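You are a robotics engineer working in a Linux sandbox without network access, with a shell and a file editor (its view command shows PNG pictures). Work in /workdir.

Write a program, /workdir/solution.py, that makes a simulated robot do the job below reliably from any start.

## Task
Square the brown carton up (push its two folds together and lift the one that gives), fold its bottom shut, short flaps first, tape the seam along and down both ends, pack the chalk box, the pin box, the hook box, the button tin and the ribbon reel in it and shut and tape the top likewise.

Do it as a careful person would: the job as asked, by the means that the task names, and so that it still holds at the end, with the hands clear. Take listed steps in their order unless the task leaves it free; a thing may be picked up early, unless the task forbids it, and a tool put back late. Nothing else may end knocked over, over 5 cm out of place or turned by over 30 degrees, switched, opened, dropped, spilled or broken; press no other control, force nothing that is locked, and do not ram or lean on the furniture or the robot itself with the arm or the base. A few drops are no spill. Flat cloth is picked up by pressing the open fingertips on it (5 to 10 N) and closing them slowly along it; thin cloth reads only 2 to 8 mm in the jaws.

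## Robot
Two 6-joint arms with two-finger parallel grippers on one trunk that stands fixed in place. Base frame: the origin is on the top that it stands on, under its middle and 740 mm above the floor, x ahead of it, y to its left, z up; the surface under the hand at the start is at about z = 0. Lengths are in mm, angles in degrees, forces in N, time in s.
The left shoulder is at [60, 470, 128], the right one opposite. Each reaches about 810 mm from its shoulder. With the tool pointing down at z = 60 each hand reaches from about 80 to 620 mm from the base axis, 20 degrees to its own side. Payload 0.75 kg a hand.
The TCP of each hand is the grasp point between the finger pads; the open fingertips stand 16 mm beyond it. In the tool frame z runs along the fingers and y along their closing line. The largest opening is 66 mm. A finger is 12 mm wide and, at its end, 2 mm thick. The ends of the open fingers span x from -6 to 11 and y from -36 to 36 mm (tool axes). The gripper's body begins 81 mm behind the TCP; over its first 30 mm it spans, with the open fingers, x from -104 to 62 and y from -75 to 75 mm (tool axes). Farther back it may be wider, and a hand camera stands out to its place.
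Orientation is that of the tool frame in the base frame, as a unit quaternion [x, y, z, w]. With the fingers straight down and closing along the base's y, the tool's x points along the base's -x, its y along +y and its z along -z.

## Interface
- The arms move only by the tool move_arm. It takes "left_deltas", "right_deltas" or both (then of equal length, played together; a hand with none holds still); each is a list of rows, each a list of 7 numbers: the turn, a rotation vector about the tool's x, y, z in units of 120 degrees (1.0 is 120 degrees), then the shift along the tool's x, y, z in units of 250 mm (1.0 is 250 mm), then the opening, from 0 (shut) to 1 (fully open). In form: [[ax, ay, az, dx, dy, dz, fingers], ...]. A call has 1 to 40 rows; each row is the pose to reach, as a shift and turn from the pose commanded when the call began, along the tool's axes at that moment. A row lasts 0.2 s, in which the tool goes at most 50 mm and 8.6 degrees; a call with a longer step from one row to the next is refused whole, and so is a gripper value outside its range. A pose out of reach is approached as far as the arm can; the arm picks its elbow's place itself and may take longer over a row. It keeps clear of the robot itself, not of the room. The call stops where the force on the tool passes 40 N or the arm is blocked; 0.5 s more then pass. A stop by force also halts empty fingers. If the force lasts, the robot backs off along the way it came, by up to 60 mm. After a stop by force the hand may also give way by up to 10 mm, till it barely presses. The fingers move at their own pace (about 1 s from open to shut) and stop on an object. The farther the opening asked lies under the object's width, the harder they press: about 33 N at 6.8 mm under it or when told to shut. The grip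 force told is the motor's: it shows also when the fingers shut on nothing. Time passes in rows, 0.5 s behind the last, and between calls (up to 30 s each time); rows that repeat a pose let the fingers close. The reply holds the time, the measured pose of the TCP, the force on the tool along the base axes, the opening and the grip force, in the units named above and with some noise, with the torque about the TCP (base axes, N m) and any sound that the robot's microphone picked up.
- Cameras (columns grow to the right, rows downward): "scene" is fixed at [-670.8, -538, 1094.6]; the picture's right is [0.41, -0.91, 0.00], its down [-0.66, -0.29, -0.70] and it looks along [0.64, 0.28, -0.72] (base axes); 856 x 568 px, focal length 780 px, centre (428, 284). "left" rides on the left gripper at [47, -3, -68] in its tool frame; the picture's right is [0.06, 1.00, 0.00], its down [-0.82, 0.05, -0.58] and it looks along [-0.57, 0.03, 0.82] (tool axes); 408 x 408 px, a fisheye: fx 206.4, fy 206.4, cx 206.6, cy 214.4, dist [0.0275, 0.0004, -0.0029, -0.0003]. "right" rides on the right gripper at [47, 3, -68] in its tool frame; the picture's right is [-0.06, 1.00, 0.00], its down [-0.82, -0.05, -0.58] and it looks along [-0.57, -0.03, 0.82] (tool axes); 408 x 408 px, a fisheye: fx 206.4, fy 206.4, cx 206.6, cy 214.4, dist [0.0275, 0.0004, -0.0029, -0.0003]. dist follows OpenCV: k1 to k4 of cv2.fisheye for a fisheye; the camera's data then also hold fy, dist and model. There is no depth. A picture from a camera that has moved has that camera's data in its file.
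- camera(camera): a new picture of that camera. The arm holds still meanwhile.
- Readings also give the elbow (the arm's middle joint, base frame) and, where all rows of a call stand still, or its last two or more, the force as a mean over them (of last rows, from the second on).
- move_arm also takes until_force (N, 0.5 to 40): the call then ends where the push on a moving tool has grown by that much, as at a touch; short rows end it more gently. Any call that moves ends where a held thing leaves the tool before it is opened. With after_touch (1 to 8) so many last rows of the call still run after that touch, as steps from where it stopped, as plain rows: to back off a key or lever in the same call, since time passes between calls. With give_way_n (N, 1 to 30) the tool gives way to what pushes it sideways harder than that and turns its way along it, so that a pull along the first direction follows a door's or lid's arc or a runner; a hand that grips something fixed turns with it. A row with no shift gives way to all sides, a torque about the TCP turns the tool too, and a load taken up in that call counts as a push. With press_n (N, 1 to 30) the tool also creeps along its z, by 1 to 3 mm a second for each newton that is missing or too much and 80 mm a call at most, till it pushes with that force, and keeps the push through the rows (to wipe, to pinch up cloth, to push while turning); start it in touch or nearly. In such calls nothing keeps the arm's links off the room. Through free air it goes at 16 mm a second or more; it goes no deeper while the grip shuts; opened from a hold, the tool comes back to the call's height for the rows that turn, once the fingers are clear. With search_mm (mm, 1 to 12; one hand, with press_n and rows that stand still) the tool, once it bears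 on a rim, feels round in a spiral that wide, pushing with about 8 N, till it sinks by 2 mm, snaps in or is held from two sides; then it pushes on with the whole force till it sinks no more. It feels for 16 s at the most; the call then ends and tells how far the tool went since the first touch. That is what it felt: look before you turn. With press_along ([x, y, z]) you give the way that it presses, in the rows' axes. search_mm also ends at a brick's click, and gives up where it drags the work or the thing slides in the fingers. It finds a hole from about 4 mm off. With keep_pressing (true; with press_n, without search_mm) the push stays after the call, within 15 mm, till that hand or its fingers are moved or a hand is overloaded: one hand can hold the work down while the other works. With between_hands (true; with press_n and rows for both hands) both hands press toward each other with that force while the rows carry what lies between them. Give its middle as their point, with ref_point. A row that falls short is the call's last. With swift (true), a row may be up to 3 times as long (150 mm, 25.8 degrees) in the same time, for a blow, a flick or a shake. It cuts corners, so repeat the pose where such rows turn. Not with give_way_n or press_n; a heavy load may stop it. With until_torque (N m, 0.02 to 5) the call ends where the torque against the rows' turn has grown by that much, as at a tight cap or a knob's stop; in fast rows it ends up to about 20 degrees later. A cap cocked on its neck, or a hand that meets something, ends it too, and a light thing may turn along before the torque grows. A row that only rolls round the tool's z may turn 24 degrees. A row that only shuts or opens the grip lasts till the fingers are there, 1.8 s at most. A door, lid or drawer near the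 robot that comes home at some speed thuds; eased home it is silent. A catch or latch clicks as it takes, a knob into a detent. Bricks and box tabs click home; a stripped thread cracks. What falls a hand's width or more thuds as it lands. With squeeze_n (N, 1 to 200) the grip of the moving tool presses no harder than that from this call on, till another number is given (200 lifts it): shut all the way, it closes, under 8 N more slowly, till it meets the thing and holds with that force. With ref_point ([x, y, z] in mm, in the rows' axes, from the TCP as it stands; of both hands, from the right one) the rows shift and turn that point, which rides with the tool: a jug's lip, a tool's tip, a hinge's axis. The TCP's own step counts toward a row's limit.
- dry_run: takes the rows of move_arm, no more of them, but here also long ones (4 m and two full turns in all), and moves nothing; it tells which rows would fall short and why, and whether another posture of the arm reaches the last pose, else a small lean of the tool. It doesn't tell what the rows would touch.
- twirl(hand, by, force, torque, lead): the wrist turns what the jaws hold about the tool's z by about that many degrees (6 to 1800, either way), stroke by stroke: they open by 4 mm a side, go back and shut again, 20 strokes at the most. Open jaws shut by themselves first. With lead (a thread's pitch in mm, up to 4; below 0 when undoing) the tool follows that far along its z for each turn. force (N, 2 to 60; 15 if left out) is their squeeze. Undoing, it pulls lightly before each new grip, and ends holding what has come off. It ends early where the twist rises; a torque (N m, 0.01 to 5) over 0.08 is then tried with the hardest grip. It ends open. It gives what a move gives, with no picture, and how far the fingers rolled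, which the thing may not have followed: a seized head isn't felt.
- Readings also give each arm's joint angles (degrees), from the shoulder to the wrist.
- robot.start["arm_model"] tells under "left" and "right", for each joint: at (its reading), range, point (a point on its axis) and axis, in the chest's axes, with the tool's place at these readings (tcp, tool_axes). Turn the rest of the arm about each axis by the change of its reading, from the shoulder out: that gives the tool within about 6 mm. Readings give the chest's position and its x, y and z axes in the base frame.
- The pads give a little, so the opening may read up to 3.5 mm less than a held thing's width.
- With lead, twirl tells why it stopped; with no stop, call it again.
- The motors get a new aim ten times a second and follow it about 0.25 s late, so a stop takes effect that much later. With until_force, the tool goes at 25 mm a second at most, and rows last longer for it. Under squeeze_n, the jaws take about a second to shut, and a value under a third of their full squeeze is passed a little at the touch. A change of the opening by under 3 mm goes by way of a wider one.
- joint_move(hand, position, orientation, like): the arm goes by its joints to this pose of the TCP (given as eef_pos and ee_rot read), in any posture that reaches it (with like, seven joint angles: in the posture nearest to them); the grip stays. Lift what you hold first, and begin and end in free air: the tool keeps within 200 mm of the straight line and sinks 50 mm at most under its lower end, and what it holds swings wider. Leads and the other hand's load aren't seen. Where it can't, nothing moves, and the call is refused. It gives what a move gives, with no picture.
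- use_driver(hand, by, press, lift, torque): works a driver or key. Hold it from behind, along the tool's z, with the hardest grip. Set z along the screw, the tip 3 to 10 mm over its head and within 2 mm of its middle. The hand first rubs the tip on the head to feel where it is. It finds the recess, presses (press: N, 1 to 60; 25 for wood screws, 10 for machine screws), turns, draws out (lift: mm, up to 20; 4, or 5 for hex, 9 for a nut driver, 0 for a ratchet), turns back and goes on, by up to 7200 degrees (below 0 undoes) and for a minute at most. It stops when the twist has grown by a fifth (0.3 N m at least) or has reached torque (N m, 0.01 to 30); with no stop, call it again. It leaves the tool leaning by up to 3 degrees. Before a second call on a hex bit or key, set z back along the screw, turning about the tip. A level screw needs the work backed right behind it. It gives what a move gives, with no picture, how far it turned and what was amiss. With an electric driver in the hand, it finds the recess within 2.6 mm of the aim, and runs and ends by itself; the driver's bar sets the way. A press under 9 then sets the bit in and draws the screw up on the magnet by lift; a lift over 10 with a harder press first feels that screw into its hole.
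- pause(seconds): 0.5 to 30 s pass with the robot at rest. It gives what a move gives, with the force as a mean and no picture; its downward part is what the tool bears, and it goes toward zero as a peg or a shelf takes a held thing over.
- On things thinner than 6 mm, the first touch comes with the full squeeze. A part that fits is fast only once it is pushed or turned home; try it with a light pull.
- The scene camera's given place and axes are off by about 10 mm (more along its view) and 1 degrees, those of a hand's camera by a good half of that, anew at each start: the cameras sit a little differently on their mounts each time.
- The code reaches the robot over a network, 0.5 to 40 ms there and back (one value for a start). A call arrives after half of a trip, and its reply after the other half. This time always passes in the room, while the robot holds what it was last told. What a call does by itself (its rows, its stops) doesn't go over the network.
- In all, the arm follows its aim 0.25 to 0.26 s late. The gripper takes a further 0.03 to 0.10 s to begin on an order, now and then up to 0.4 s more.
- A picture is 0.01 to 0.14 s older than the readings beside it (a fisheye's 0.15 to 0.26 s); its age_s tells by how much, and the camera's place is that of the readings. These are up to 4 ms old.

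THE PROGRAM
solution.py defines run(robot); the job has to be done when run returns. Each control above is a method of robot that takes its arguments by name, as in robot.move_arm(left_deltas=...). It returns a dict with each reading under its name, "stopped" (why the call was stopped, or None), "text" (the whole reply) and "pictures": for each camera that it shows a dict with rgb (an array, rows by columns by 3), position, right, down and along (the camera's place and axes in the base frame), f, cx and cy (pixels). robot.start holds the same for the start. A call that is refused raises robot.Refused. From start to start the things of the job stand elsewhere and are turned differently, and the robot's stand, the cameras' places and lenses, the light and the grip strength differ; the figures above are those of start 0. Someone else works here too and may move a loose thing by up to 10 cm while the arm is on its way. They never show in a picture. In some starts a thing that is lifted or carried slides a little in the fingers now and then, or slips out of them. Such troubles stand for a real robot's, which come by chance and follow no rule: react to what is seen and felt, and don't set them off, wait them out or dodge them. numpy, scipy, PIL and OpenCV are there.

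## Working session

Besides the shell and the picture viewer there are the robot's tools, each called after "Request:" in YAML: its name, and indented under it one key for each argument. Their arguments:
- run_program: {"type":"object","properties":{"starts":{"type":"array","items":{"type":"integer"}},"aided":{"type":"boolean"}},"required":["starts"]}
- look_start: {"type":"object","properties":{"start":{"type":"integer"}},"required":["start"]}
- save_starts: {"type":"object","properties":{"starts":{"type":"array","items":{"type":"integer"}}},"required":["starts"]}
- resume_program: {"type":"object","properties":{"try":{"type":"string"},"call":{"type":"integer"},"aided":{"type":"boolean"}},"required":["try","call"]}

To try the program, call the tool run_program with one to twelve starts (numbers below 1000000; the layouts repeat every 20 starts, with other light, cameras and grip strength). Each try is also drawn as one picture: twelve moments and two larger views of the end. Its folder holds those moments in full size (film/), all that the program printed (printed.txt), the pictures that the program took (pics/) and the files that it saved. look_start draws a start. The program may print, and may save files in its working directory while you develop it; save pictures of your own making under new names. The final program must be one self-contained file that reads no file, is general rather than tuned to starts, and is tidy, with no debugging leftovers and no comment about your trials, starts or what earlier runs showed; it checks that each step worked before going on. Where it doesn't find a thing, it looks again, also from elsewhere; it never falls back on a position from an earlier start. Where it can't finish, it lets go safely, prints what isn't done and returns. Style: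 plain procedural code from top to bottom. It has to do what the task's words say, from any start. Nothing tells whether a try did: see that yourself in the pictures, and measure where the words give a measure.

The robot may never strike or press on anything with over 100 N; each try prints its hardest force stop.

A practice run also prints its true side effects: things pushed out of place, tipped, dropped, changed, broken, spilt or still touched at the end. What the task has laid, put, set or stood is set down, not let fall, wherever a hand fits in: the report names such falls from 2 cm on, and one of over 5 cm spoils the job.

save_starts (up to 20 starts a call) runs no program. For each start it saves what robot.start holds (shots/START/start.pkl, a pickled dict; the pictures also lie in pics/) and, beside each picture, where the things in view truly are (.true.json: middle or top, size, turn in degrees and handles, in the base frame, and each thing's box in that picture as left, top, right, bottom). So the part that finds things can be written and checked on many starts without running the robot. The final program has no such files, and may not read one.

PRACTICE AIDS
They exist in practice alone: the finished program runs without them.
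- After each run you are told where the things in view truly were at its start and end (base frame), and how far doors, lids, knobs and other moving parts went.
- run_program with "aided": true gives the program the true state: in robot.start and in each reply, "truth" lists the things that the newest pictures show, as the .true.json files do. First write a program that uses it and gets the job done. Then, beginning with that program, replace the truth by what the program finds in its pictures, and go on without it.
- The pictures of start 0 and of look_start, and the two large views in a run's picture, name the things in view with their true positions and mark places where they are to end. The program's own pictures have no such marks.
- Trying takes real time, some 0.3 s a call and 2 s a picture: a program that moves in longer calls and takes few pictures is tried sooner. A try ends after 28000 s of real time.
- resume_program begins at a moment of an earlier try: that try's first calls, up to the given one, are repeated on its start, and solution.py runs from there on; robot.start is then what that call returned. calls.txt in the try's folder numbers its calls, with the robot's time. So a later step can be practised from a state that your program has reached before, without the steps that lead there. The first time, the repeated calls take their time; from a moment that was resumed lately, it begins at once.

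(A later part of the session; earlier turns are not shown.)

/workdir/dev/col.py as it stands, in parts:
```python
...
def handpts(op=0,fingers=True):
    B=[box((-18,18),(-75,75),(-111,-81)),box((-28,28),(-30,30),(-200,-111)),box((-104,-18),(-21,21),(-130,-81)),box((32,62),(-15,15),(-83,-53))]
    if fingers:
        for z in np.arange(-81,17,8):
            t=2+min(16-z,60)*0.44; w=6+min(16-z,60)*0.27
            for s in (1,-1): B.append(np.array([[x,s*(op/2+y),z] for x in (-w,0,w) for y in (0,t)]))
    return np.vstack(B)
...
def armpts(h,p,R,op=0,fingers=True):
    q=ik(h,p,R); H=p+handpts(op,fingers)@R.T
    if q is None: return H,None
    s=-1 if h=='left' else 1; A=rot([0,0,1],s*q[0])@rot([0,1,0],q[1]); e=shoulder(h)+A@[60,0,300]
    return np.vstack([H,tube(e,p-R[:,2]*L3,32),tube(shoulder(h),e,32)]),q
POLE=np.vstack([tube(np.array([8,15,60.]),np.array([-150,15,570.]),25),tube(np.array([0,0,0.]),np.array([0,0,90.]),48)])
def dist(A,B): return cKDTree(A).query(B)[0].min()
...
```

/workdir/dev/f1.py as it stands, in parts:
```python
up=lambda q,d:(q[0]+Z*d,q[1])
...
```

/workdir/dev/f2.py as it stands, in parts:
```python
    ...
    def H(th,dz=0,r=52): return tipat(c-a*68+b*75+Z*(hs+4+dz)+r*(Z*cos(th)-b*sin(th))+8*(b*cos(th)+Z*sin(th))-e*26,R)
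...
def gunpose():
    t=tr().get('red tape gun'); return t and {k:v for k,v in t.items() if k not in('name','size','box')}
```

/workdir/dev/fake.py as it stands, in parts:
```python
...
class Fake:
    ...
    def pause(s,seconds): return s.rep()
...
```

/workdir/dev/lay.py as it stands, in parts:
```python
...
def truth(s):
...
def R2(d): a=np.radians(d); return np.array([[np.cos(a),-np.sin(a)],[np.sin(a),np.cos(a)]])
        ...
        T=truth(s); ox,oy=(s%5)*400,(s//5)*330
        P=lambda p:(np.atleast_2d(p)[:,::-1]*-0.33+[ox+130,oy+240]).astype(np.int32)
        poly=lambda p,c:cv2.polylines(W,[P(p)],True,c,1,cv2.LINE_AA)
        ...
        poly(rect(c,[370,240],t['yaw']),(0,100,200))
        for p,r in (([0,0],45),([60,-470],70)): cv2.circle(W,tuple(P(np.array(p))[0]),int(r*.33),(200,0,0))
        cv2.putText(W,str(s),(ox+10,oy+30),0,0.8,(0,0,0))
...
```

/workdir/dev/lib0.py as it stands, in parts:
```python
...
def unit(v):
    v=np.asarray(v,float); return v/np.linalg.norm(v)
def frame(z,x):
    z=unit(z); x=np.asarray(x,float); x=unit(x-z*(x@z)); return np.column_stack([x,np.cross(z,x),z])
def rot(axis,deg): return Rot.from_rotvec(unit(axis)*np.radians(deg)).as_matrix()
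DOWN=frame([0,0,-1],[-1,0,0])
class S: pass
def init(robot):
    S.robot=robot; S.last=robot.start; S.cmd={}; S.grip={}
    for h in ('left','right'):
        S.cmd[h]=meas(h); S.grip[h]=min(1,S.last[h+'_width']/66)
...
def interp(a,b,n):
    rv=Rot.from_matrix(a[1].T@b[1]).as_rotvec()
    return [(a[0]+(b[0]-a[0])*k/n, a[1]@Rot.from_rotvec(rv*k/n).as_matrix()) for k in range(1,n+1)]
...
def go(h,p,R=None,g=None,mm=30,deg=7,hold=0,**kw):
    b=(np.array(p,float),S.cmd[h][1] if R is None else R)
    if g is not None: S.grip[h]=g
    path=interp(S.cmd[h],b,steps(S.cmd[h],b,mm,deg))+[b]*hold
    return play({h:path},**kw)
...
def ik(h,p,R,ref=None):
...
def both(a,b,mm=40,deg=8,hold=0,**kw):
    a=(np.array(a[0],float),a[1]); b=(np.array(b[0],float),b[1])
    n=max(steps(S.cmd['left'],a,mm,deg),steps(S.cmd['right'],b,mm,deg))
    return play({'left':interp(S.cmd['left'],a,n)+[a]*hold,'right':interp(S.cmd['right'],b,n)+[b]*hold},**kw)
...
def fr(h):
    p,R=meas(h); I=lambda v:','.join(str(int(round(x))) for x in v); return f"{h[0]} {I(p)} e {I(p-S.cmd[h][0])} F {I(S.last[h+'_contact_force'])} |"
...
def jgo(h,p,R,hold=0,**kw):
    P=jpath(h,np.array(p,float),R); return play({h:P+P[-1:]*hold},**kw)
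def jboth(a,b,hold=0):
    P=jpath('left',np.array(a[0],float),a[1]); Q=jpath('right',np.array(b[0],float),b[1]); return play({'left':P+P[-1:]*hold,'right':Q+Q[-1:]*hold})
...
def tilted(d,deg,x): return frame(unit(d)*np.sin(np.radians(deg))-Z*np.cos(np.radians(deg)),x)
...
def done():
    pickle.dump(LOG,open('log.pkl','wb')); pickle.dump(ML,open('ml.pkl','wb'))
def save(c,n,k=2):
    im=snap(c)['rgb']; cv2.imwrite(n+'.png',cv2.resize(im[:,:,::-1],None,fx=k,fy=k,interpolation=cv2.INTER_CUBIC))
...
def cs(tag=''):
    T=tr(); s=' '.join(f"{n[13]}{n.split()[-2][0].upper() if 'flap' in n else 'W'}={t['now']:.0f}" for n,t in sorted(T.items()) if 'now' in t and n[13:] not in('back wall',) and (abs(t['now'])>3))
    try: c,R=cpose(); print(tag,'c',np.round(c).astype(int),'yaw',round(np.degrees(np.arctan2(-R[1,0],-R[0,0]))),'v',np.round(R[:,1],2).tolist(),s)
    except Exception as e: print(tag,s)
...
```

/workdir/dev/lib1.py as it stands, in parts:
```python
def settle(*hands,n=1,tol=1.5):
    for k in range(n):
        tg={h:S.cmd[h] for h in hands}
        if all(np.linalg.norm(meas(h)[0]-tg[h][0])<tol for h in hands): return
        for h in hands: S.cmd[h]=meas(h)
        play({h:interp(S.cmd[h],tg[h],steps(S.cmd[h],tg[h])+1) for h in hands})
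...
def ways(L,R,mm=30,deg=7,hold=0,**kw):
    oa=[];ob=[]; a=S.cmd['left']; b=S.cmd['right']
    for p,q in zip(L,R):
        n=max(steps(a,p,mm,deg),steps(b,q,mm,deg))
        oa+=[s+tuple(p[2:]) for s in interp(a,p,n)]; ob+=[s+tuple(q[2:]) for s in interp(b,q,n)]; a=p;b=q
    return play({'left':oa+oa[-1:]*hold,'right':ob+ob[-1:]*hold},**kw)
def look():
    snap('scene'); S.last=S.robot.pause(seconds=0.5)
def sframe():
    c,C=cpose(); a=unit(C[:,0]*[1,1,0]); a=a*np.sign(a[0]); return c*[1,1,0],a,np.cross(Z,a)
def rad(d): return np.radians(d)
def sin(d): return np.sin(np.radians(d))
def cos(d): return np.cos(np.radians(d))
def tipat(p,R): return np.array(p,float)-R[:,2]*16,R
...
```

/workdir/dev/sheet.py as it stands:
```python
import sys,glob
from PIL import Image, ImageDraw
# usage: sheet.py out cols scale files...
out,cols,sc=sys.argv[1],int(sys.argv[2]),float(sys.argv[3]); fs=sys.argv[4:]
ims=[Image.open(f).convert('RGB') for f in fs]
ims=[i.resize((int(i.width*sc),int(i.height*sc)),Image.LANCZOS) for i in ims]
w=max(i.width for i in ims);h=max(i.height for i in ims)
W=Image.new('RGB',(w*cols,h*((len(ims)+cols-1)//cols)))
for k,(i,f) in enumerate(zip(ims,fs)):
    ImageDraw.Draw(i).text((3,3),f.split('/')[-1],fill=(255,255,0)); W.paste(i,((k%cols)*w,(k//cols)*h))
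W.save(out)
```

View /workdir/dev/a.png

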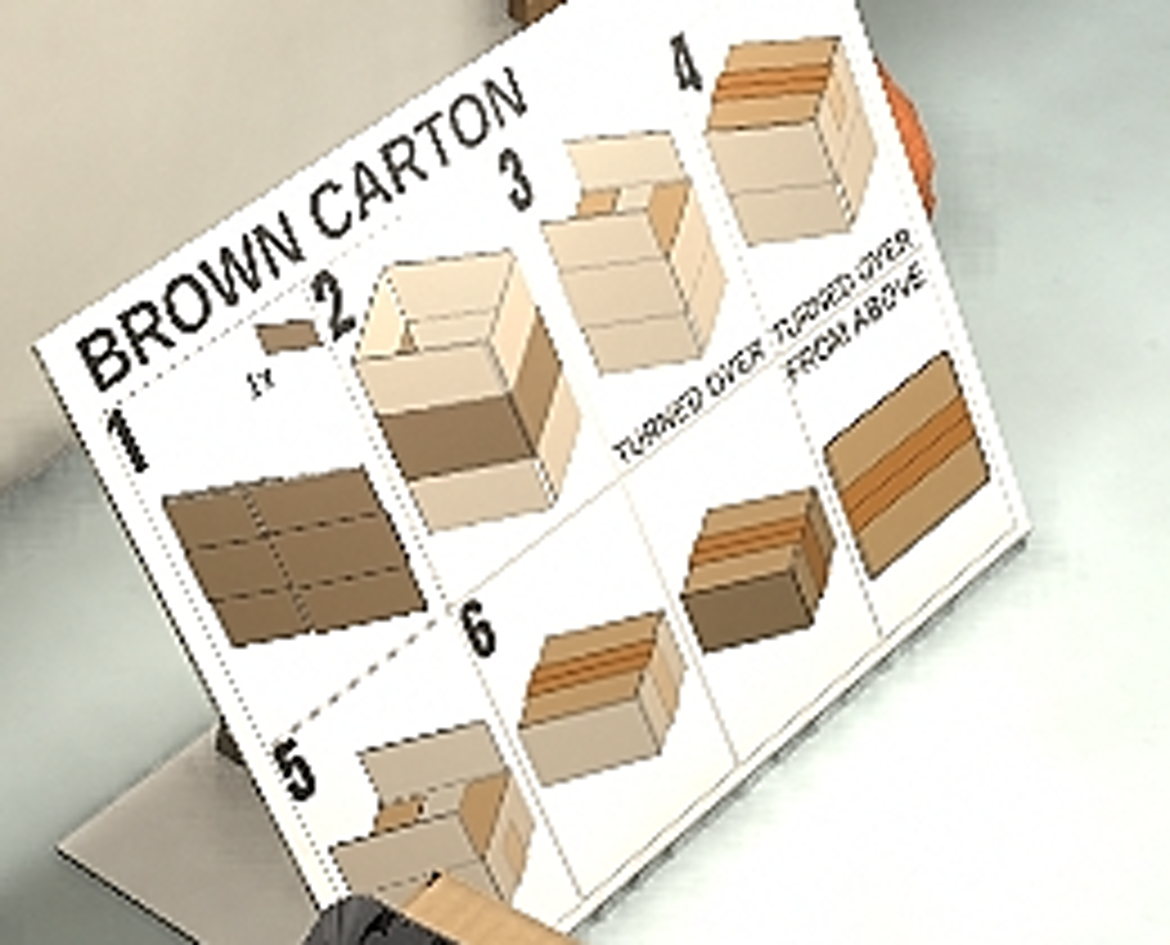

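```bash
cd /workdir && sed -i "s/for p,r in ((\[0,0\],45),(\[60,-470\],70))/poly(rect([207,-28],[228,158],-20),(0,200,0))\n        for p,r in (([0,0],48),([60,-470],100),([60,470],100))/; s/+\[ox+130,oy+240\]/+[ox+150,oy+260]/" dev/lay.py && python3 dev/lay.py >/dev/null; python3 - <<'E'
import sys; sys.path.insert(0,'/workdir/dev')
from lay import *
for s in range(20):
    T=truth(s); f=lambda n:(tuple(int(x) for x in T[n]['centre'][:2])+(int(T[n].get('yaw',0)),)) if n in T else None
    t=T['brown carton inside']; c=np.array(t['top'][:2])+R2(t['yaw'])@[75,40]
    print(s,'B',f('trimmings board'),'C',c.round(),t['yaw'],'L',f('carton leaflet'),'S',f('purple shorts'),'T',f('green t-shirt'),[int(T[n]['yaw']) for n in('chalk box','pin box','hook box') if n in T])
print({n:t.get('size') for n,t in truth(11).items() if 'brown' not in n})
E
```

```text
0 B None C [ 158. -375.] -89.0 L (502, -362, -103) S (465, 284, 0) T None [96, 104, 100]
1 B (288, 53, 170) C [ 158. -306.] -78.0 L (473, -330, -87) S (464, 284, 0) T None [166, 173, 169]
2 B (245, 114, -90) C [ 101. -358.] -107.0 L (460, -323, -90) S None T None [-94, -87, -91]
3 B None C [ 127. -358.] -83.0 L (456, -359, -93) S (464, 284, 0) T None [-102, -95, -99]
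4 B (229, 104, 80) C [ 199. -385.] -82.0 L (482, -365, -86) S (464, 284, 0) T None [76, 84, 80]
5 B None C [ 150. -326.] -66.0 L (475, -335, -94) S (465, 284, 0) T None [179, -174, -178]
6 B None C [  69. -343.] -104.0 L (417, -362, -90) S (415, 334, 0) T None [81, 88, 84]
7 B (191, 83, -101) C [  41. -296.] -111.0 L (402, -312, -85) S (414, 334, 0) T (583, 54, 0) [-105, -98, -102]
8 B (178, 134, -86) C [ 138. -301.] -78.0 L (477, -279, -109) S (464, 334, 0) T (633, 54, 0) [-90, -83, -87]
9 B (168, 222, -111) C [ 147. -357.] -84.0 L (420, -295, -90) S (415, 334, 0) T (583, 54, 0) [-115, -108, -112]
10 B (216, 10, 171) C [ 176. -397.] -112.0 L (475, -375, -85) S (464, 284, 0) T None [168, 175, 171]
11 B (234, 153, 91) C [ 136. -327.] -92.0 L (470, -345, -90) S (465, 284, 0) T (633, 4, 0) [87, 95, 91]
12 B (212, 119, -98) C [ 125. -301.] -98.0 L (484, -352, -79) S (465, 284, 0) T None [-102, -95, -99]
13 B (223, 35, -173) C [ 165. -362.] -106.0 L (507, -350, -72) S (464, 284, 0) T None [-176, -169, -173]
14 B (264, 16, 16) C [ 161. -356.] -82.0 L (458, -360, -95) S (464, 284, 0) T (633, 4, 0) [12, 19, 15]
15 B None C [  50. -312.] -99.0 L (436, -271, -81) S (414, 334, 0) T None [87, 94, 90]
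16 B (288, 58, -82) C [ 195. -399.] -138.0 L (506, -325, -89) S (465, 284, 0) T None [-86, -79, -83]
17 B (298, 6, -170) C [ 152. -326.] -71.0 L (498, -362, -87) S (465, 284, 0) T None [-174, -167, -171]
18 B (265, 57, 178) C [ 164. -252.] -107.0 L (502, -334, -93) S (465, 284, 0) T (633, 4, 0) [175, -178, 178]
19 B (219, 67, 98) C [ 103. -375.] -91.0 L (495, -329, -99) S (465, 284, 0) T (633, 4, 0) [94, 101, 97]
{'chalk box': [62.0, 55.0, 28.0], 'pin box': [66.0, 42.0, 22.0], 'hook box': [60.0, 45.0, 25.0], 'button tin': [56.0, 56.0, 28.0], 'ribbon reel': [56.0, 56.0, 28.0], 'carton leaflet': [420.0, 193.0, 265.0], 'trimmings board': [270.0, 200.0, 12.0], 'green t-shirt': None, 'purple shorts': None, 'red tape gun': [307.0, 125.0, 58.0]}
```

View /workdir/dev/a.png

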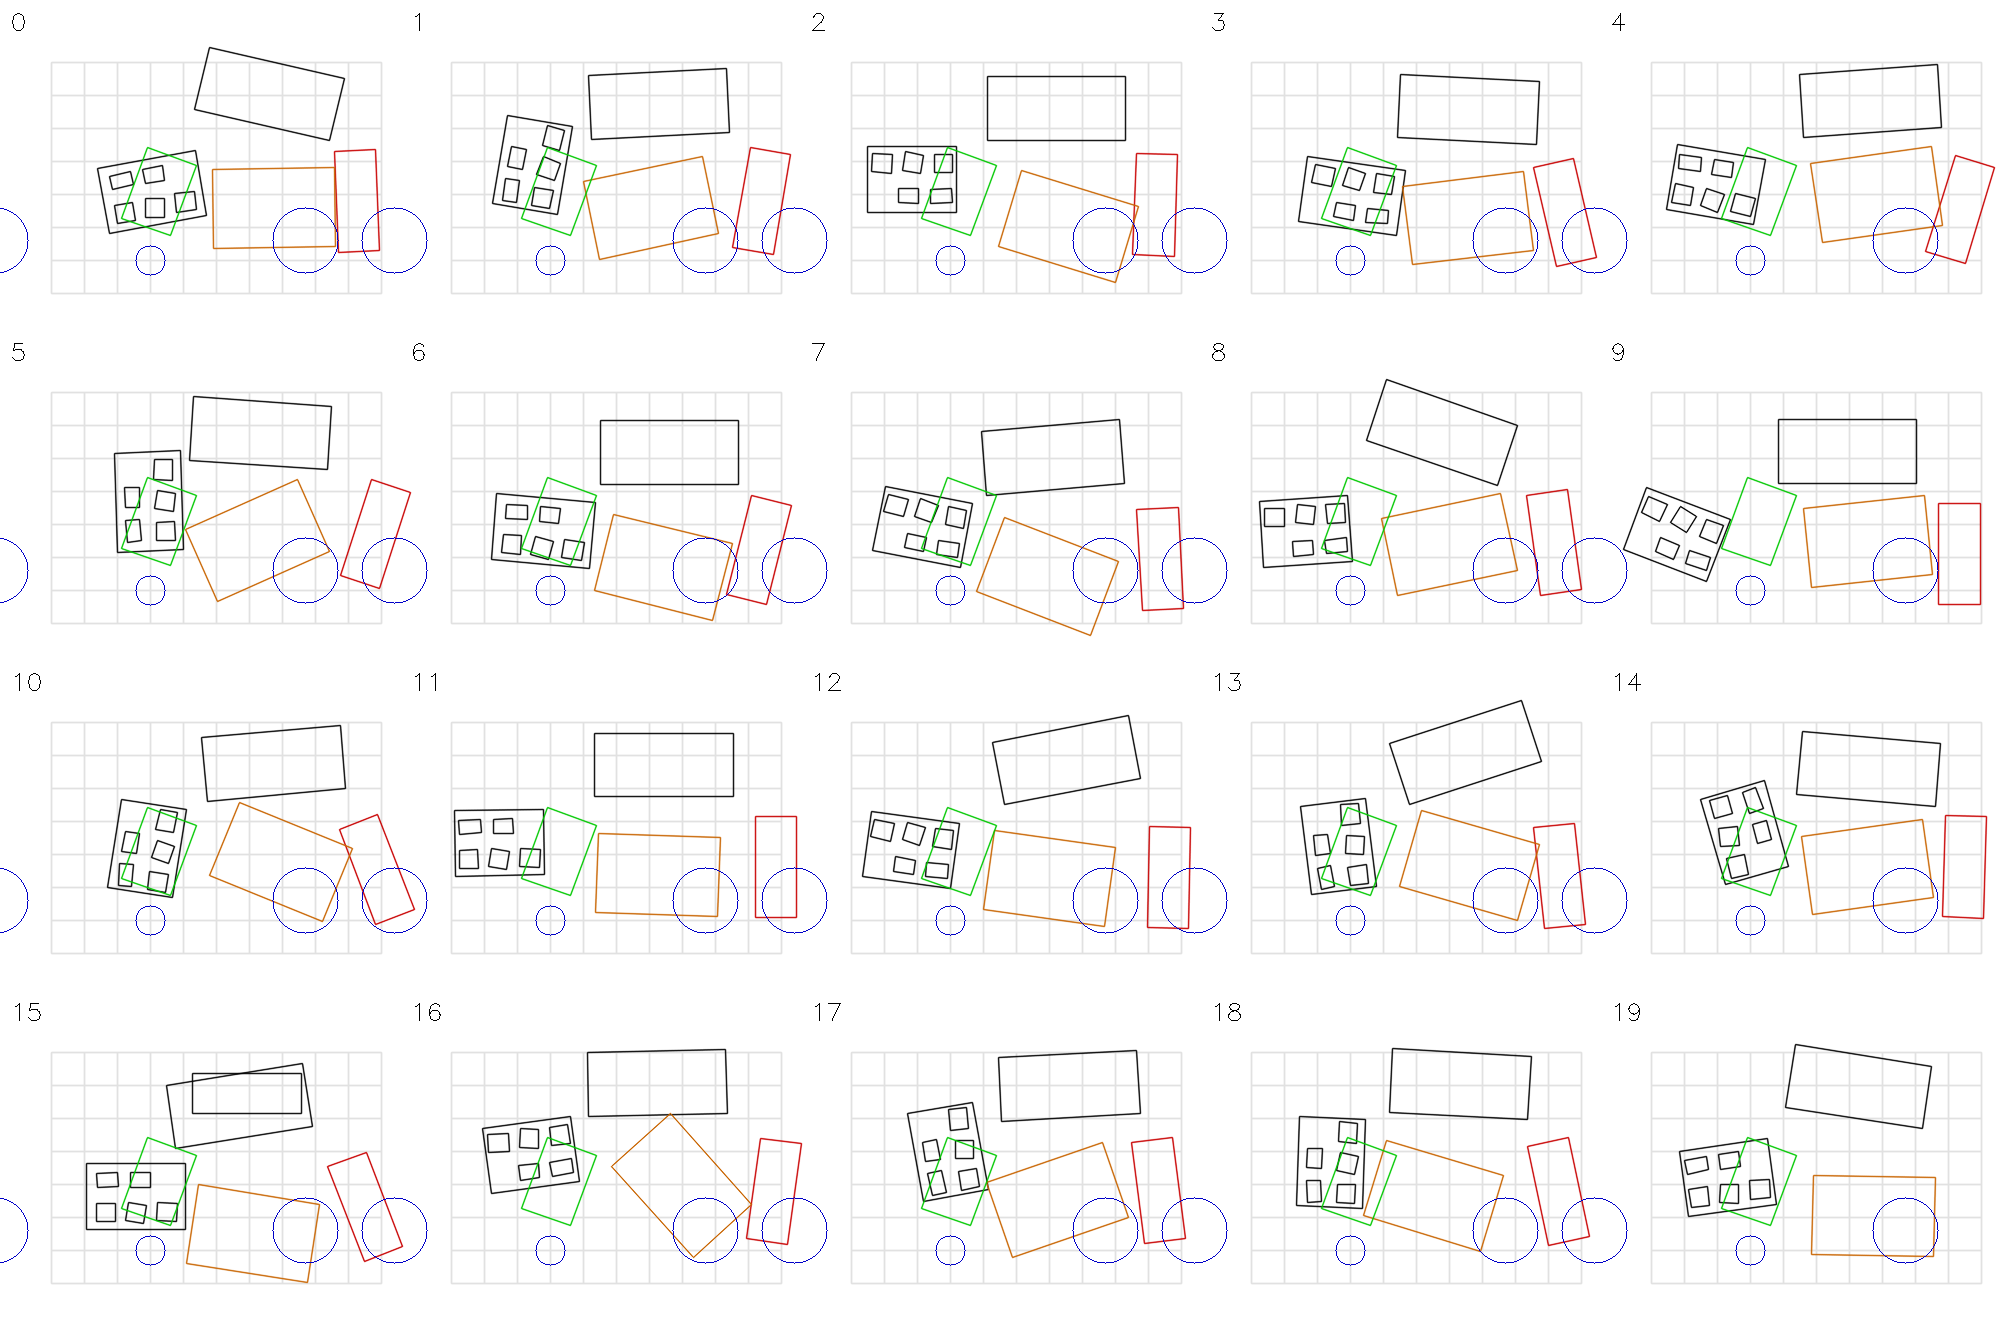

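```bash
cd /workdir
cat > /tmp/t.py <<'E'
import sys; sys.path.insert(0,'/workdir/dev')
from col import *
exec(open('/workdir/dev/lib1.py').read())
c=np.array([210,-10,0.]); a=rot(Z,20)[:,0]; b=np.cross(Z,a)
for sg in (1,-1):
  for dia in (0,30,45):
    print('dir',sg,'diag',dia)
    for h,s in (('left',1),('right',-1)):
      for flipx in (1,-1):
        Q=[];lo=[];pl=[];mx=[];ref=None
        for th in range(0,181,15):
            Rb=rot(b,sg*th); n=Z*cos(dia)-a*sin(dia); pitch=35*cos(th)
            back=s*b*cos(pitch)+Rb@n*sin(pitch)
            R=frame(-back,Rb@n*flipx)
            zc=np.interp(th,[0,30,150,180],[115,185,185,55])
            p,R=tipat(c+s*b*79+Z*zc,R); q=ik(h,p,R,ref); ref=q; Q.append(q); P=armpts(h,p,R,66)[0]; H=p+handpts(66)@R.T; lo.append(H[:,2].min()); pl.append(dist(P,POLE)); mx.append((H[:,0]-H[:,2]*0.42)[H[:,1]<-80].max() if s<0 else 0)
        Q=np.array(Q); print(' ',h,flipx,'q5',Q[:,3].round()[::3],'q6',Q[:,4].round()[::3],'q7',Q[:,5].round()[::3],'low',round(min(lo)),'pole',round(min(pl)),'leaf',round(max(mx)))
E
python3 /tmp/t.py
```

```text
dir 1 diag 0
  left 1 q5 [-140.  -58.    8.   70.   13.] q6 [  7. -32. -56. -40. -20.] q7 [-36. -88. -94. -98.  -9.] low 44 pole 86 leaf 0
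  left -1 q5 [-140.  -58.    8.   70.   13.] q6 [  7. -32. -56. -40. -20.] q7 [144.  92.  86.  82. 171.] low 25 pole 92 leaf 0
  right 1 q5 [ 71.  74. 102. 103.  80.] q6 [53. 82. 80. 46. 50.] q7 [  66.  106.  130. -174. -128.] low 44 pole 177 leaf 307
  right -1 q5 [ 71.  74. 102. 103.  80.] q6 [53. 82. 80. 46. 50.] q7 [-114.  -74.  -50.    6.   52.] low 25 pole 177 leaf 317
dir 1 diag 30
  left 1 q5 [-102.  -37.    8.   62.   60.] q6 [ 33. -10. -56. -59. -39.] q7 [ -89. -130. -124. -113.  -67.] low 33 pole 59 leaf 0
  left -1 q5 [-102.  -37.    8.   62.   60.] q6 [ 33. -10. -56. -59. -39.] q7 [ 91.  50.  56.  67. 113.] low 19 pole 68 leaf 0
  right 1 q5 [ 98.  74. 102. 128. 115.] q6 [37. 69. 80. 54. 40.] q7 [ 20.  82. 100. 135. 179.] low 33 pole 177 leaf 287
  right -1 q5 [ 98.  74. 102. 128. 115.] q6 [37. 69. 80. 54. 40.] q7 [-160.  -98.  -80.  -45.   -1.] low 19 pole 177 leaf 299
dir 1 diag 45
  left 1 q5 [-103. -142.    8.   57.   66.] q6 [ 46.   9. -56. -68. -51.] q7 [ -96.  -35. -139. -120.  -79.] low 23 pole 46 leaf 0
  left -1 q5 [-103. -142.    8.   57.   66.] q6 [ 46.   9. -56. -68. -51.] q7 [ 84. 145.  41.  60. 101.] low 19 pole 66 leaf 0
  right 1 q5 [123.  77. 102. 136. 136.] q6 [36. 62. 80. 63. 45.] q7 [-14.  67.  85. 114. 149.] low 23 pole 159 leaf 282
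  right -1 q5 [123.  77. 102. 136. 136.] q6 [36. 62. 80. 63. 45.] q7 [ 166. -113.  -95.  -66.  -31.] low 19 pole 171 leaf 298
dir -1 diag 0
  left 1 q5 [-140. -110. -172.  122.   13.] q6 [  7.  40.  56.  32. -20.] q7 [-36. -98. -94. -88.  -9.] low 44 pole 92 leaf 0
  left -1 q5 [-140. -110. -172.  122.   13.] q6 [  7.  40.  56.  32. -20.] q7 [144.  82.  86.  92. 171.] low 25 pole 86 leaf 0
  right 1 q5 [ 71. 103. 102.  74.  80.] q6 [53. 46. 80. 82. 50.] q7 [  66.    6.  -50.  -74. -128.] low 44 pole 177 leaf 317
  right -1 q5 [ 71. 103. 102.  74.  80.] q6 [53. 46. 80. 82. 50.] q7 [-114. -174.  130.  106.   52.] low 25 pole 177 leaf 307
dir -1 diag 30
  left 1 q5 [-102. -118. -172.  143.   60.] q6 [ 33.  59.  56.  10. -39.] q7 [ -89. -113. -124. -130.  -67.] low 33 pole 68 leaf 0
  left -1 q5 [-102. -118. -172.  143.   60.] q6 [ 33.  59.  56.  10. -39.] q7 [ 91.  67.  56.  50. 113.] low 19 pole 59 leaf 0
  right 1 q5 [ 98. 128. 102.  74. 115.] q6 [37. 54. 80. 69. 40.] q7 [ 20. -45. -80. -98. 179.] low 33 pole 177 leaf 292
  right -1 q5 [ 98. 128. 102.  74. 115.] q6 [37. 54. 80. 69. 40.] q7 [-160.  135.  100.   82.   -1.] low 19 pole 177 leaf 299
dir -1 diag 45
  left 1 q5 [-103. -123. -172.   38.   66.] q6 [ 46.  68.  56.  -9. -51.] q7 [ -96. -120. -139.  -35.  -79.] low 23 pole 57 leaf 0
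  left -1 q5 [-103. -123. -172.   38.   66.] q6 [ 46.  68.  56.  -9. -51.] q7 [ 84.  60.  41. 145. 101.] low 19 pole 48 leaf 0
  right 1 q5 [123. 136. 102.  77. -44.] q6 [ 36.  63.  80.  62. -45.] q7 [ -14.  -66.  -95. -113.  -31.] low 23 pole 159 leaf 282
  right -1 q5 [123. 136. 102.  77. 136.] q6 [36. 63. 80. 62. 45.] q7 [166. 114.  85.  67. -31.] low 19 pole 171 leaf 298
```

```bash
cd /workdir && cat > /tmp/t.py <<'E'
import sys; sys.path.insert(0,'/workdir/dev')
from col import *
exec(open('/workdir/dev/lib1.py').read())
c=np.array([200,-15,0.]); a=rot(Z,20)[:,0]; b=np.cross(Z,a); H0=handpts(0); H0=H0[H0[:,2]<-45]
res=[]
for pitch in (20,25,30,35,40):
  for side in (-35,-25,-15,15,25,35):
    for roll in range(0,360,15):
        back=unit(b+Z*np.tan(rad(pitch))+a*np.tan(rad(side))); R=frame(-back,-Z)@rot(Z,roll)
        Q=[];ref=None
        for zc in (115,185,150,100,58):
            p,_=tipat(c+b*79+Z*zc,R); q=ik('left',p,R,ref); ref=q; Q.append(q)
        H=p+H0@R.T; Q=np.array(Q)
        wall=((H-c)@b).min()-79; low=H[:,2].min()
        if wall>18 and low>42: res.append((min(wall+10,low-15,Q[:,4].min()),pitch,side,roll,round(wall),round(low),Q[:,3].round(),Q[:,4].round(),Q[:,5].round(),round(dist(armpts('left',p,R)[0],POLE))))
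for r in sorted(res,key=lambda r:-r[0])[:12]: print(r[1:])
E
python3 /tmp/t.py
```

```text
(35, -25, 315, 25, 49, array([ -87.,  -70.,  -78.,  -91., -102.]), array([39., 42., 40., 39., 40.]), array([ 162.,  140.,  150.,  167., -178.]), 64)
(35, -25, 300, 25, 48, array([ -87.,  -70.,  -78.,  -91., -102.]), array([39., 42., 40., 39., 40.]), array([ 177.,  155.,  165., -178., -163.]), 57)
(35, -25, 120, 25, 48, array([ -87.,  -70.,  -78.,  -91., -102.]), array([39., 42., 40., 39., 40.]), array([ -3., -25., -15.,   2.,  17.]), 19)
(35, -25, 90, 20, 47, array([ -87.,  -70.,  -78.,  -91., -102.]), array([39., 42., 40., 39., 40.]), array([27.,  5., 15., 32., 47.]), 17)
(35, -25, 285, 26, 45, array([ -87.,  -70.,  -78.,  -91., -102.]), array([39., 42., 40., 39., 40.]), array([-168.,  170., -180., -163., -148.]), 56)
(35, -25, 105, 26, 45, array([ -87.,  -70.,  -78.,  -91., -102.]), array([39., 42., 40., 39., 40.]), array([ 12., -10.,   0.,  17.,  32.]), 19)
(35, -25, 270, 19, 47, array([ -87.,  -70.,  -78.,  -91., -102.]), array([39., 42., 40., 39., 40.]), array([-153., -175., -165., -148., -133.]), 56)
(30, -15, 45, 25, 44, array([-108.,  -81.,  -95., -114., -126.]), array([31., 30., 29., 32., 37.]), array([ 84.,  52.,  68.,  91., 106.]), 70)
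(30, -15, 315, 37, 44, array([-108.,  -81.,  -95., -114., -126.]), array([31., 30., 29., 32., 37.]), array([ 174.,  142.,  158., -179., -164.]), 79)
(35, 25, 240, 25, 48, array([ 98.,  70.,  84., 104., 119.]), array([29., 30., 29., 29., 33.]), array([  1.,  32.,  17.,  -6., -24.]), 119)
(35, 25, 45, 25, 49, array([ 98.,  70.,  84., 104., 119.]), array([29., 30., 29., 29., 33.]), array([-164., -133., -148., -171.,  171.]), 123)
(35, 25, 60, 25, 48, array([ 98.,  70.,  84., 104., 119.]), array([29., 30., 29., 29., 33.]), array([-179., -148., -163.,  174.,  156.]), 119)
```

```bash
cd /workdir && cat > dev/f4.py <<'E'
WC=np.array([200,-15,0.]); WYAW=20
def putgun(p,R):
    jgo('right',[200,-400,330],R); jgo('right',p+Z*170,R); go('right',p+Z*70,hold=1); settle('right')
    go('right',p,mm=8,hold=2); print(fr('right'),gunpose()); settle('right'); print(fr('right'),gunpose())
    go('right',p,g=0.8,hold=4); go('right',p+Z*120); print(gunpose())
def flip(c1,yaw1):
    c,a,b=sframe(); yaw0=np.degrees(np.arctan2(a[1],a[0])); S.grip['left']=0; S.grip['right']=1
    def poses(th,z,k,gap):
        F=rot(Z,yaw0+(yaw1-yaw0)*k); a,b=F[:,0],F[:,1]; m=c+(c1-c)*k+Z*z+a*12*sin(th)
        RL=frame(-(b+Z*np.tan(rad(35))+a*np.tan(rad(25))),-Z)@rot(Z,240)
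        n=rot(b,-th)@(Z*cos(15)-a*sin(15)); pitch=32*cos(th)
        RR=frame(b*cos(pitch)-n*sin(pitch),n)
        return tipat(m+b*(82+gap),RL),tipat(m-b*(82+gap),RR)
    l,r=poses(0,115,0,45); jboth(up(l,90),up(r,90)); both(l,r); both(*poses(0,115,0,15)); settle('left','right'); cs('pre')
    for g in (0,-5,-10):
        both(*poses(0,115,0,g),mm=6,hold=1); print(fr('left'),fr('right'))
    for th,z,k in ((0,150,0),(15,180,0.2),(45,190,0.4),(90,190,0.6),(135,190,0.8),(165,120,1),(180,80,1),(180,62,1),(180,50,1)):
        both(*poses(th,z,k,-10),mm=15,deg=6); print(fr('left'),fr('right'),end=''); cs(str(th))
    both(*poses(180,55,1,30),mm=10); l,r=poses(180,55,1,50); both(up(l,150),up(r,150)); look(); cs('flipped')
def spread(hs):
    c,a,b=sframe(); S.grip['left']=S.grip['right']=1
    def Q(s,th,r=52):
        o=b*s
        return tipat(c+o*75+Z*(hs+4)+r*(Z*cos(th)+o*sin(th))+5*(Z*sin(th)-o*cos(th)),tilted(-o,30,o))
    jboth(up(Q(1,-8),60),up(Q(-1,-8),60)); both(Q(1,-8),Q(-1,-8)); settle('left','right')
    for th in (20,45,70,90,110,125):
        L=np.linspace(th-12,th,2)
        ways([Q(1,t) for t in L],[Q(-1,t) for t in L],mm=8,hold=1); print(fr('left'),fr('right'),end=''); cs(str(th))
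    S.last=S.robot.pause(seconds=2)
    ways([Q(1,t) for t in(90,60)]+[up(Q(1,40),70)],[Q(-1,t) for t in(90,60)]+[up(Q(-1,40),70)],mm=15); look(); cs('rel')
E
cat > dev/e25.py <<'E'
def run(robot):
    init(robot); S.grip['right']=0; look(); c,a,b=sframe()
    go('left',S.cmd['left'][0]+Z*40,mm=10); go('left',S.cmd['left'][0]+Z*50+b*120)
    putgun(np.array([112.,-702,29]),tilted(X,39,X)); jgo('right',[230,-400,280],DOWN); look()
    flip(WC,WYAW); save('scene','s1',1); spread(95); save('scene','s2',1)
    done()
E
cat dev/lib0.py dev/lib1.py dev/f1.py dev/f2.py dev/f3.py dev/f4.py dev/e25.py > solution.py; python3 dev/fake.py runs/041_start11
```

```text
calls 36
```

Request:
resume_program:
  try: "runs/041_start11"
  call: 182
  aided: true

```text
start 11: the program ran to its end; ended at 416 s after 50 calls; force stops 0; side effects: pk goods was pushed out of place; picture: runs/042_start11/film.png
truly, at the start (base frame, mm): brown carton middle [138.0, -253.0, 2.0], turned -92.0 degrees; chalk box middle [188.0, 60.0, 26.0], turned 87.0 degrees; brown carton inside top [99.0, -251.0, 79.0], turned -92.0 degrees; pin box middle [282.0, 242.0, 23.0], turned 95.0 degrees; hook box middle [284.0, 142.0, 25.0], turned 91.0 degrees; button tin middle [184.0, 246.0, 26.0], turned 91.0 degrees; ribbon reel middle [184.0, 154.0, 26.0], turned 81.0 degrees; carton leaflet middle [470.0, -345.0, 133.0], turned -90.0 degrees; trimmings board middle [234.0, 153.0, 6.0], turned 91.0 degrees; brown carton front top flap middle [222.0, -256.0, 2.0], turned to 0.0 degrees (shut 90.0, open 0.0); brown carton left top flap middle [220.0, -221.0, 8.0], turned to 0.0 degrees (shut 90.0, open 0.0); brown carton back top flap middle [216.0, -406.0, 11.0], turned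 to 0.0 degrees (shut 90.0, open 0.0); brown carton left wall middle [140.0, -217.0, 8.0], turned to 2.0 degrees (shut 90.0, open 0.0); brown carton back wall middle [132.0, -402.0, 11.0], turned to 178.0 degrees (shut 90.0, open 0.0); green t-shirt middle [633.0, 4.0, 29.0]; purple shorts middle [465.0, 284.0, 22.0]
truly, at the end (base frame, mm): brown carton middle [220.0, -34.0, 47.0], turned 26.0 degrees; chalk box middle [167.0, 173.0, 26.0], turned 87.0 degrees; brown carton inside top [254.0, -103.0, 8.0], turned 26.0 degrees; pin box middle [265.0, 352.0, 23.0], turned 94.0 degrees; hook box middle [266.0, 253.0, 25.0], turned 90.0 degrees; button tin middle [167.0, 357.0, 26.0], turned 91.0 degrees; ribbon reel middle [166.0, 265.0, 26.0], turned 81.0 degrees; brown carton back top flap middle [289.0, -183.0, 131.0], turned to -16.5 degrees (shut 90.0, open 0.0); brown carton left top flap middle [152.0, -153.0, 128.0], turned to -0.0 degrees (shut 90.0, open 0.0); brown carton front top flap middle [210.0, -12.0, 123.0], turned to -37.7 degrees (shut 90.0, open 0.0); brown carton right top flap middle [352.0, -54.0, 128.0], turned to -0.0 degrees (shut 90.0, open 0.0); brown carton back wall middle [284.0, -173.0, 48.0], turned to 88.4 degrees (shut 90.0, open 0.0); brown carton left wall middle [152.0, -153.0, 48.0], turned to 91.6 degrees (shut 90.0, open 0.0); brown carton right wall middle [353.0, -54.0, 48.0], turned to 91.6 degrees (shut 90.0, open 0.0); brown carton back bottom flap middle [267.0, -139.0, 2.0], turned to 89.9 degrees (shut 90.0, open 0.0); brown carton left bottom flap middle [187.0, -137.0, 6.0], turned to 89.7 degrees (shut 90.0, open 0.0)
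truly, parts that move: brown carton front top flap turns from 90 (shut) to 0 (open) degrees: 0 at the start, -77.5 to 2.7 on the way, -37.7 at the end; brown carton left top flap turns from 90 (shut) to 0 (open) degrees: 0 at the start, 0 to 0 on the way, -0 at the end; brown carton back top flap turns from 90 (shut) to 0 (open) degrees: 0 at the start, -43.2 to 5.1 on the way, -16.5 at the end; brown carton left wall turns from 90 (shut) to 0 (open) degrees: 2 at the start, 2 to 91.7 on the way, 91.6 at the end; brown carton back wall turns from 90 (shut) to 0 (open) degrees: 178 at the start, 88.3 to 178 on the way, 88.4 at the end; brown carton right bottom flap turns from 90 (shut) to 0 (open) degrees: 90.7 at the start, 89.7 to 90.7 on the way, 89.7 at the end; brown carton right wall turns from 90 (shut) to 0 (open) degrees: 91.6 at the start, 91.6 to 91.7 on the way, 91.6 at the end; brown carton front bottom flap turns from 90 (shut) to 0 (open) degrees: 90.3 at the start, 89.5 to 90.3 on the way, 89.5 at the end
0,0 F 4,-11,0 |180 c [212 -18  73] yaw -157 v [0.03, -0.1, 0.99] bB=90 fB=90 lB=90 lW=92 rB=90 rW=92
  note: hardest press of base, trunk or arm so far: 39 N
l 176,66,71 e 0,0,0 F -4,13,3 | r 253,-106,70 e 25,-10,0 F 5,-13,4 |180 c [213 -17  55] yaw -157 v [0.04, -0.1, 0.99] bB=90 fB=90 lB=90 lW=92 rB=90 rW=92
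  note: hardest press of base, trunk or arm so far: 39 N
l 178,70,57 e 1,3,-2 F -4,21,9 | r 253,-104,65 e 26,-8,7 F 5,-16,11 |180 c [212 -15  48] yaw -158 v [0.0, -0.01, 1.0] bB=90 fB=90 lB=90 lW=92 rB=90 rW=92
  note: hardest press of base, trunk or arm so far: 39 N
STOPPED stopped in row 4 (left hand): the arm was blocked (upper arm on something outside); the commanded pose is now 
  note: the left upper arm leant on something, up to 47 N // hardest press of base, trunk or arm so far: 41 N
flipped c [207 -14  48] yaw -160 v [0.0, -0.0, 1.0] bB=90 fB=90 lB=90 lW=92 rW=92
  note: hardest press of base, trunk or arm so far: 41 N
  note: hardest press of base, trunk or arm so far: 41 N
  note: hardest press of base, trunk or arm so far: 41 N
  note: hardest press of base, trunk or arm so far: 41 N
l 178,71,175 e 3,-6,11 F 1,-2,22 | r 238,-104,157 e -1,0,-7 F 0,3,7 |20 c [207 -14  47] yaw -160 v [-0.0, 0.0, 1.0] bB=90 bT=-32 fB=90 fT=-16 lB=90 lW=92 rW=92
  note: hardest press of base, trunk or arm so far: 41 N
l 167,95,149 e -1,-1,-5 F 2,-2,5 | r 240,-121,141 e -7,2,-12 F 0,7,5 |45 c [210 -25  47] yaw -158 v [-0.0, 0.0, 1.0] bB=90 bT=-40 fB=90 fT=-54 lB=90 lW=92 rW=92
  note: hardest press of base, trunk or arm so far: 41 N
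l 161,110,125 e -3,1,-11 F 1,-2,4 | r 245,-134,128 e -6,2,-8 F 0,5,9 |70 c [213 -46  47] yaw -151 v [0.0, -0.0, 1.0] bB=90 bT=-43 fT=-78 lB=90 lW=92 rW=92
  note: hardest press of base, trunk or arm so far: 41 N
l 159,117,110 e -3,4,-8 F 1,0,1 | r 254,-146,107 e 1,-5,-11 F 1,1,3 |90 c [225 -66  70] yaw -151 v [0.17, -0.29, 0.94] bB=90 bT=-21 fB=90 fT=-38 lB=90 lW=92
  note: hardest press of base, trunk or arm so far: 41 N
l 160,116,92 e -3,4,-8 F 0,0,2 | r 254,-146,88 e 2,-6,-11 F 0,1,2 |110 c [228 -71  75] yaw -151 v [0.21, -0.37, 0.91] bB=90 bT=-20 fB=90 lB=90 lW=92 rB=90
  note: hardest press of base, trunk or arm so far: 41 N
l 161,111,78 e -3,4,-9 F 0,0,2 | r 257,-144,79 e 6,-9,-8 F 0,-3,8 |125 c [231 -72  80] yaw -151 v [0.26, -0.46, 0.85] bB=90 bT=-16 fB=90 lB=90 lW=92 rB=90 rW=92
  note: hardest press of base, trunk or arm so far: 41 N
rel c [ 252 -104   48] yaw -154 v [-0.0, 0.01, 1.0] bB=90 bT=-16 fT=-38 lB=90 lW=92 rW=92
```

```bash
cd /workdir && grep -v "note: hardest" runs/042_start11/printed.txt | head -26 | cut -c1-260; cd runs/042_start11; python3 ../../dev/sheet.py ../../dev/a.png 4 0.75 film/0[3-9]*.png film/1*.png s1.png s2.png
```

```text
STOPPED stopped in row 5 (left hand): the arm was blocked (upper arm on something outside); the commanded pose is now 
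  note: the left upper arm leant on something, up to 41 N // hardest press of base, trunk or arm so far: 39 N
  note: the left upper arm leant on something, up to 9 N // hardest press of base, trunk or arm so far: 39 N
STOPPED stopped in row 31 (right hand): the arm was blocked; the commanded pose is now the measured one
  note: the left upper arm leant on something, up to 5 N // hardest press of base, trunk or arm so far: 39 N
  note: the left upper arm leant on something, up to 7 N // hardest press of base, trunk or arm so far: 39 N
r 114,-705,32 e 2,-3,3 F 0,-1,2 | {'centre': [51.0, -737.0, 34.0], 'yaw': -171.0, 'tilt': 3, 'foot_top_z': [-3.0, 70.0], 'handles': [[141.0, -706.0, 38.0]]}
r 113,-704,29 e 1,-2,0 F 1,-2,1 | {'centre': [50.0, -736.0, 32.0], 'yaw': -171.0, 'tilt': 2, 'foot_top_z': [-2.0, 66.0], 'handles': [[140.0, -704.0, 35.0]]}
{'centre': [51.0, -735.0, 29.0], 'yaw': -170.0, 'tilt': 0, 'foot_top_z': [0.0, 58.0], 'handles': [[140.0, -702.0, 29.0]]}
pre c [208 -44 122] yaw 4 v [0.0, -0.0, -1.0] bB=90 fB=90 lB=90 lW=92 rB=90 rW=92
l 208,50,124 e 0,0,1 F -2,4,0 | r 214,-141,122 e 2,-1,-1 F -2,-4,0 |
l 210,49,124 e 2,4,1 F -4,17,5 | r 220,-140,123 e 8,-5,-1 F -3,-18,7 |
l 215,49,124 e 6,9,1 F -6,29,10 | r 223,-140,122 e 11,-10,-1 F -6,-32,12 |
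l 219,49,141 e 10,9,-18 F 0,16,-4 | r 224,-139,146 e 12,-9,-12 F 1,-15,-2 |0 c [219 -41 142] yaw 5 v [-0.0, -0.05, -1.0] bB=90 fB=90 lB=90 lW=92 rB=90 rW=92
l 217,53,176 e 12,7,-12 F 0,15,-1 | r 233,-135,176 e 17,-11,-12 F 1,-16,-1 |15 c [223 -37 174] yaw 9 v [0.26, 0.0, -0.97] bB=90 fB=90 lB=90 lW=92 rB=90 rW=92
l 218,59,190 e 14,6,-8 F -1,20,0 | r 247,-128,191 e 23,-11,-2 F 1,-21,0 |45 c [226 -30 188] yaw 13 v [0.7, 0.06, -0.71] bB=90 fB=90 lB=90 lW=92 rB=90 rW=92
l 208,63,189 e 7,4,-9 F -2,15,-1 | r 256,-120,189 e 20,-11,-1 F 2,-19,1 |90 c [221 -26 183] yaw 82 v [0.98, 0.18, -0.02] bB=90 fB=90 lB=90 lW=92 rB=90 rW=92
l 198,66,191 e 7,2,-8 F 0,12,-1 | r 256,-112,186 e 19,-12,-9 F 3,-14,-1 |135 c [218 -21 176] yaw -163 v [0.71, 0.12, 0.7] bB=90 fB=90 lB=90 lW=92 rB=90 rW=92
l 179,66,131 e 0,-1,2 F -2,12,2 | r 254,-105,122 e 22,-10,-6 F 6,-11,-1 |165 c [212 -17 111] yaw -157 v [0.29, -0.04, 0.96] bB=90 fB=90 lB=90 lW=92 rB=90 rW=92
l 176,65,90 e -1,-1,1 F -3,11,3 | r 252,-106,88 e 24,-10,0 F 4,-11,0 |180 c [212 -18  73] yaw -157 v [0.03, -0.1, 0.99] bB=90 fB=90 lB=90 lW=92 rB=90 rW=92
l 176,66,71 e 0,0,0 F -4,13,3 | r 253,-106,70 e 25,-10,0 F 5,-13,4 |180 c [213 -17  55] yaw -157 v [0.04, -0.1, 0.99] bB=90 fB=90 lB=90 lW=92 rB=90 rW=92
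l 178,70,57 e 1,3,-2 F -4,21,9 | r 253,-104,65 e 26,-8,7 F 5,-16,11 |180 c [212 -15  48] yaw -158 v [0.0, -0.01, 1.0] bB=90 fB=90 lB=90 lW=92 rB=90 rW=92
STOPPED stopped in row 4 (left hand): the arm was blocked (upper arm on something outside); the commanded pose is now 
  note: the left upper arm leant on something, up to 47 N // hardest press of base, trunk or arm so far: 41 N
flipped c [207 -14  48] yaw -160 v [0.0, -0.0, 1.0] bB=90 fB=90 lB=90 lW=92 rW=92
l 178,71,175 e 3,-6,11 F 1,-2,22 | r 238,-104,157 e -1,0,-7 F 0,3,7 |20 c [207 -14  47] yaw -160 v [-0.0, 0.0, 1.0] bB=90 bT=-32 fB=90 fT=-16 lB=90 lW=92 rW=92
```

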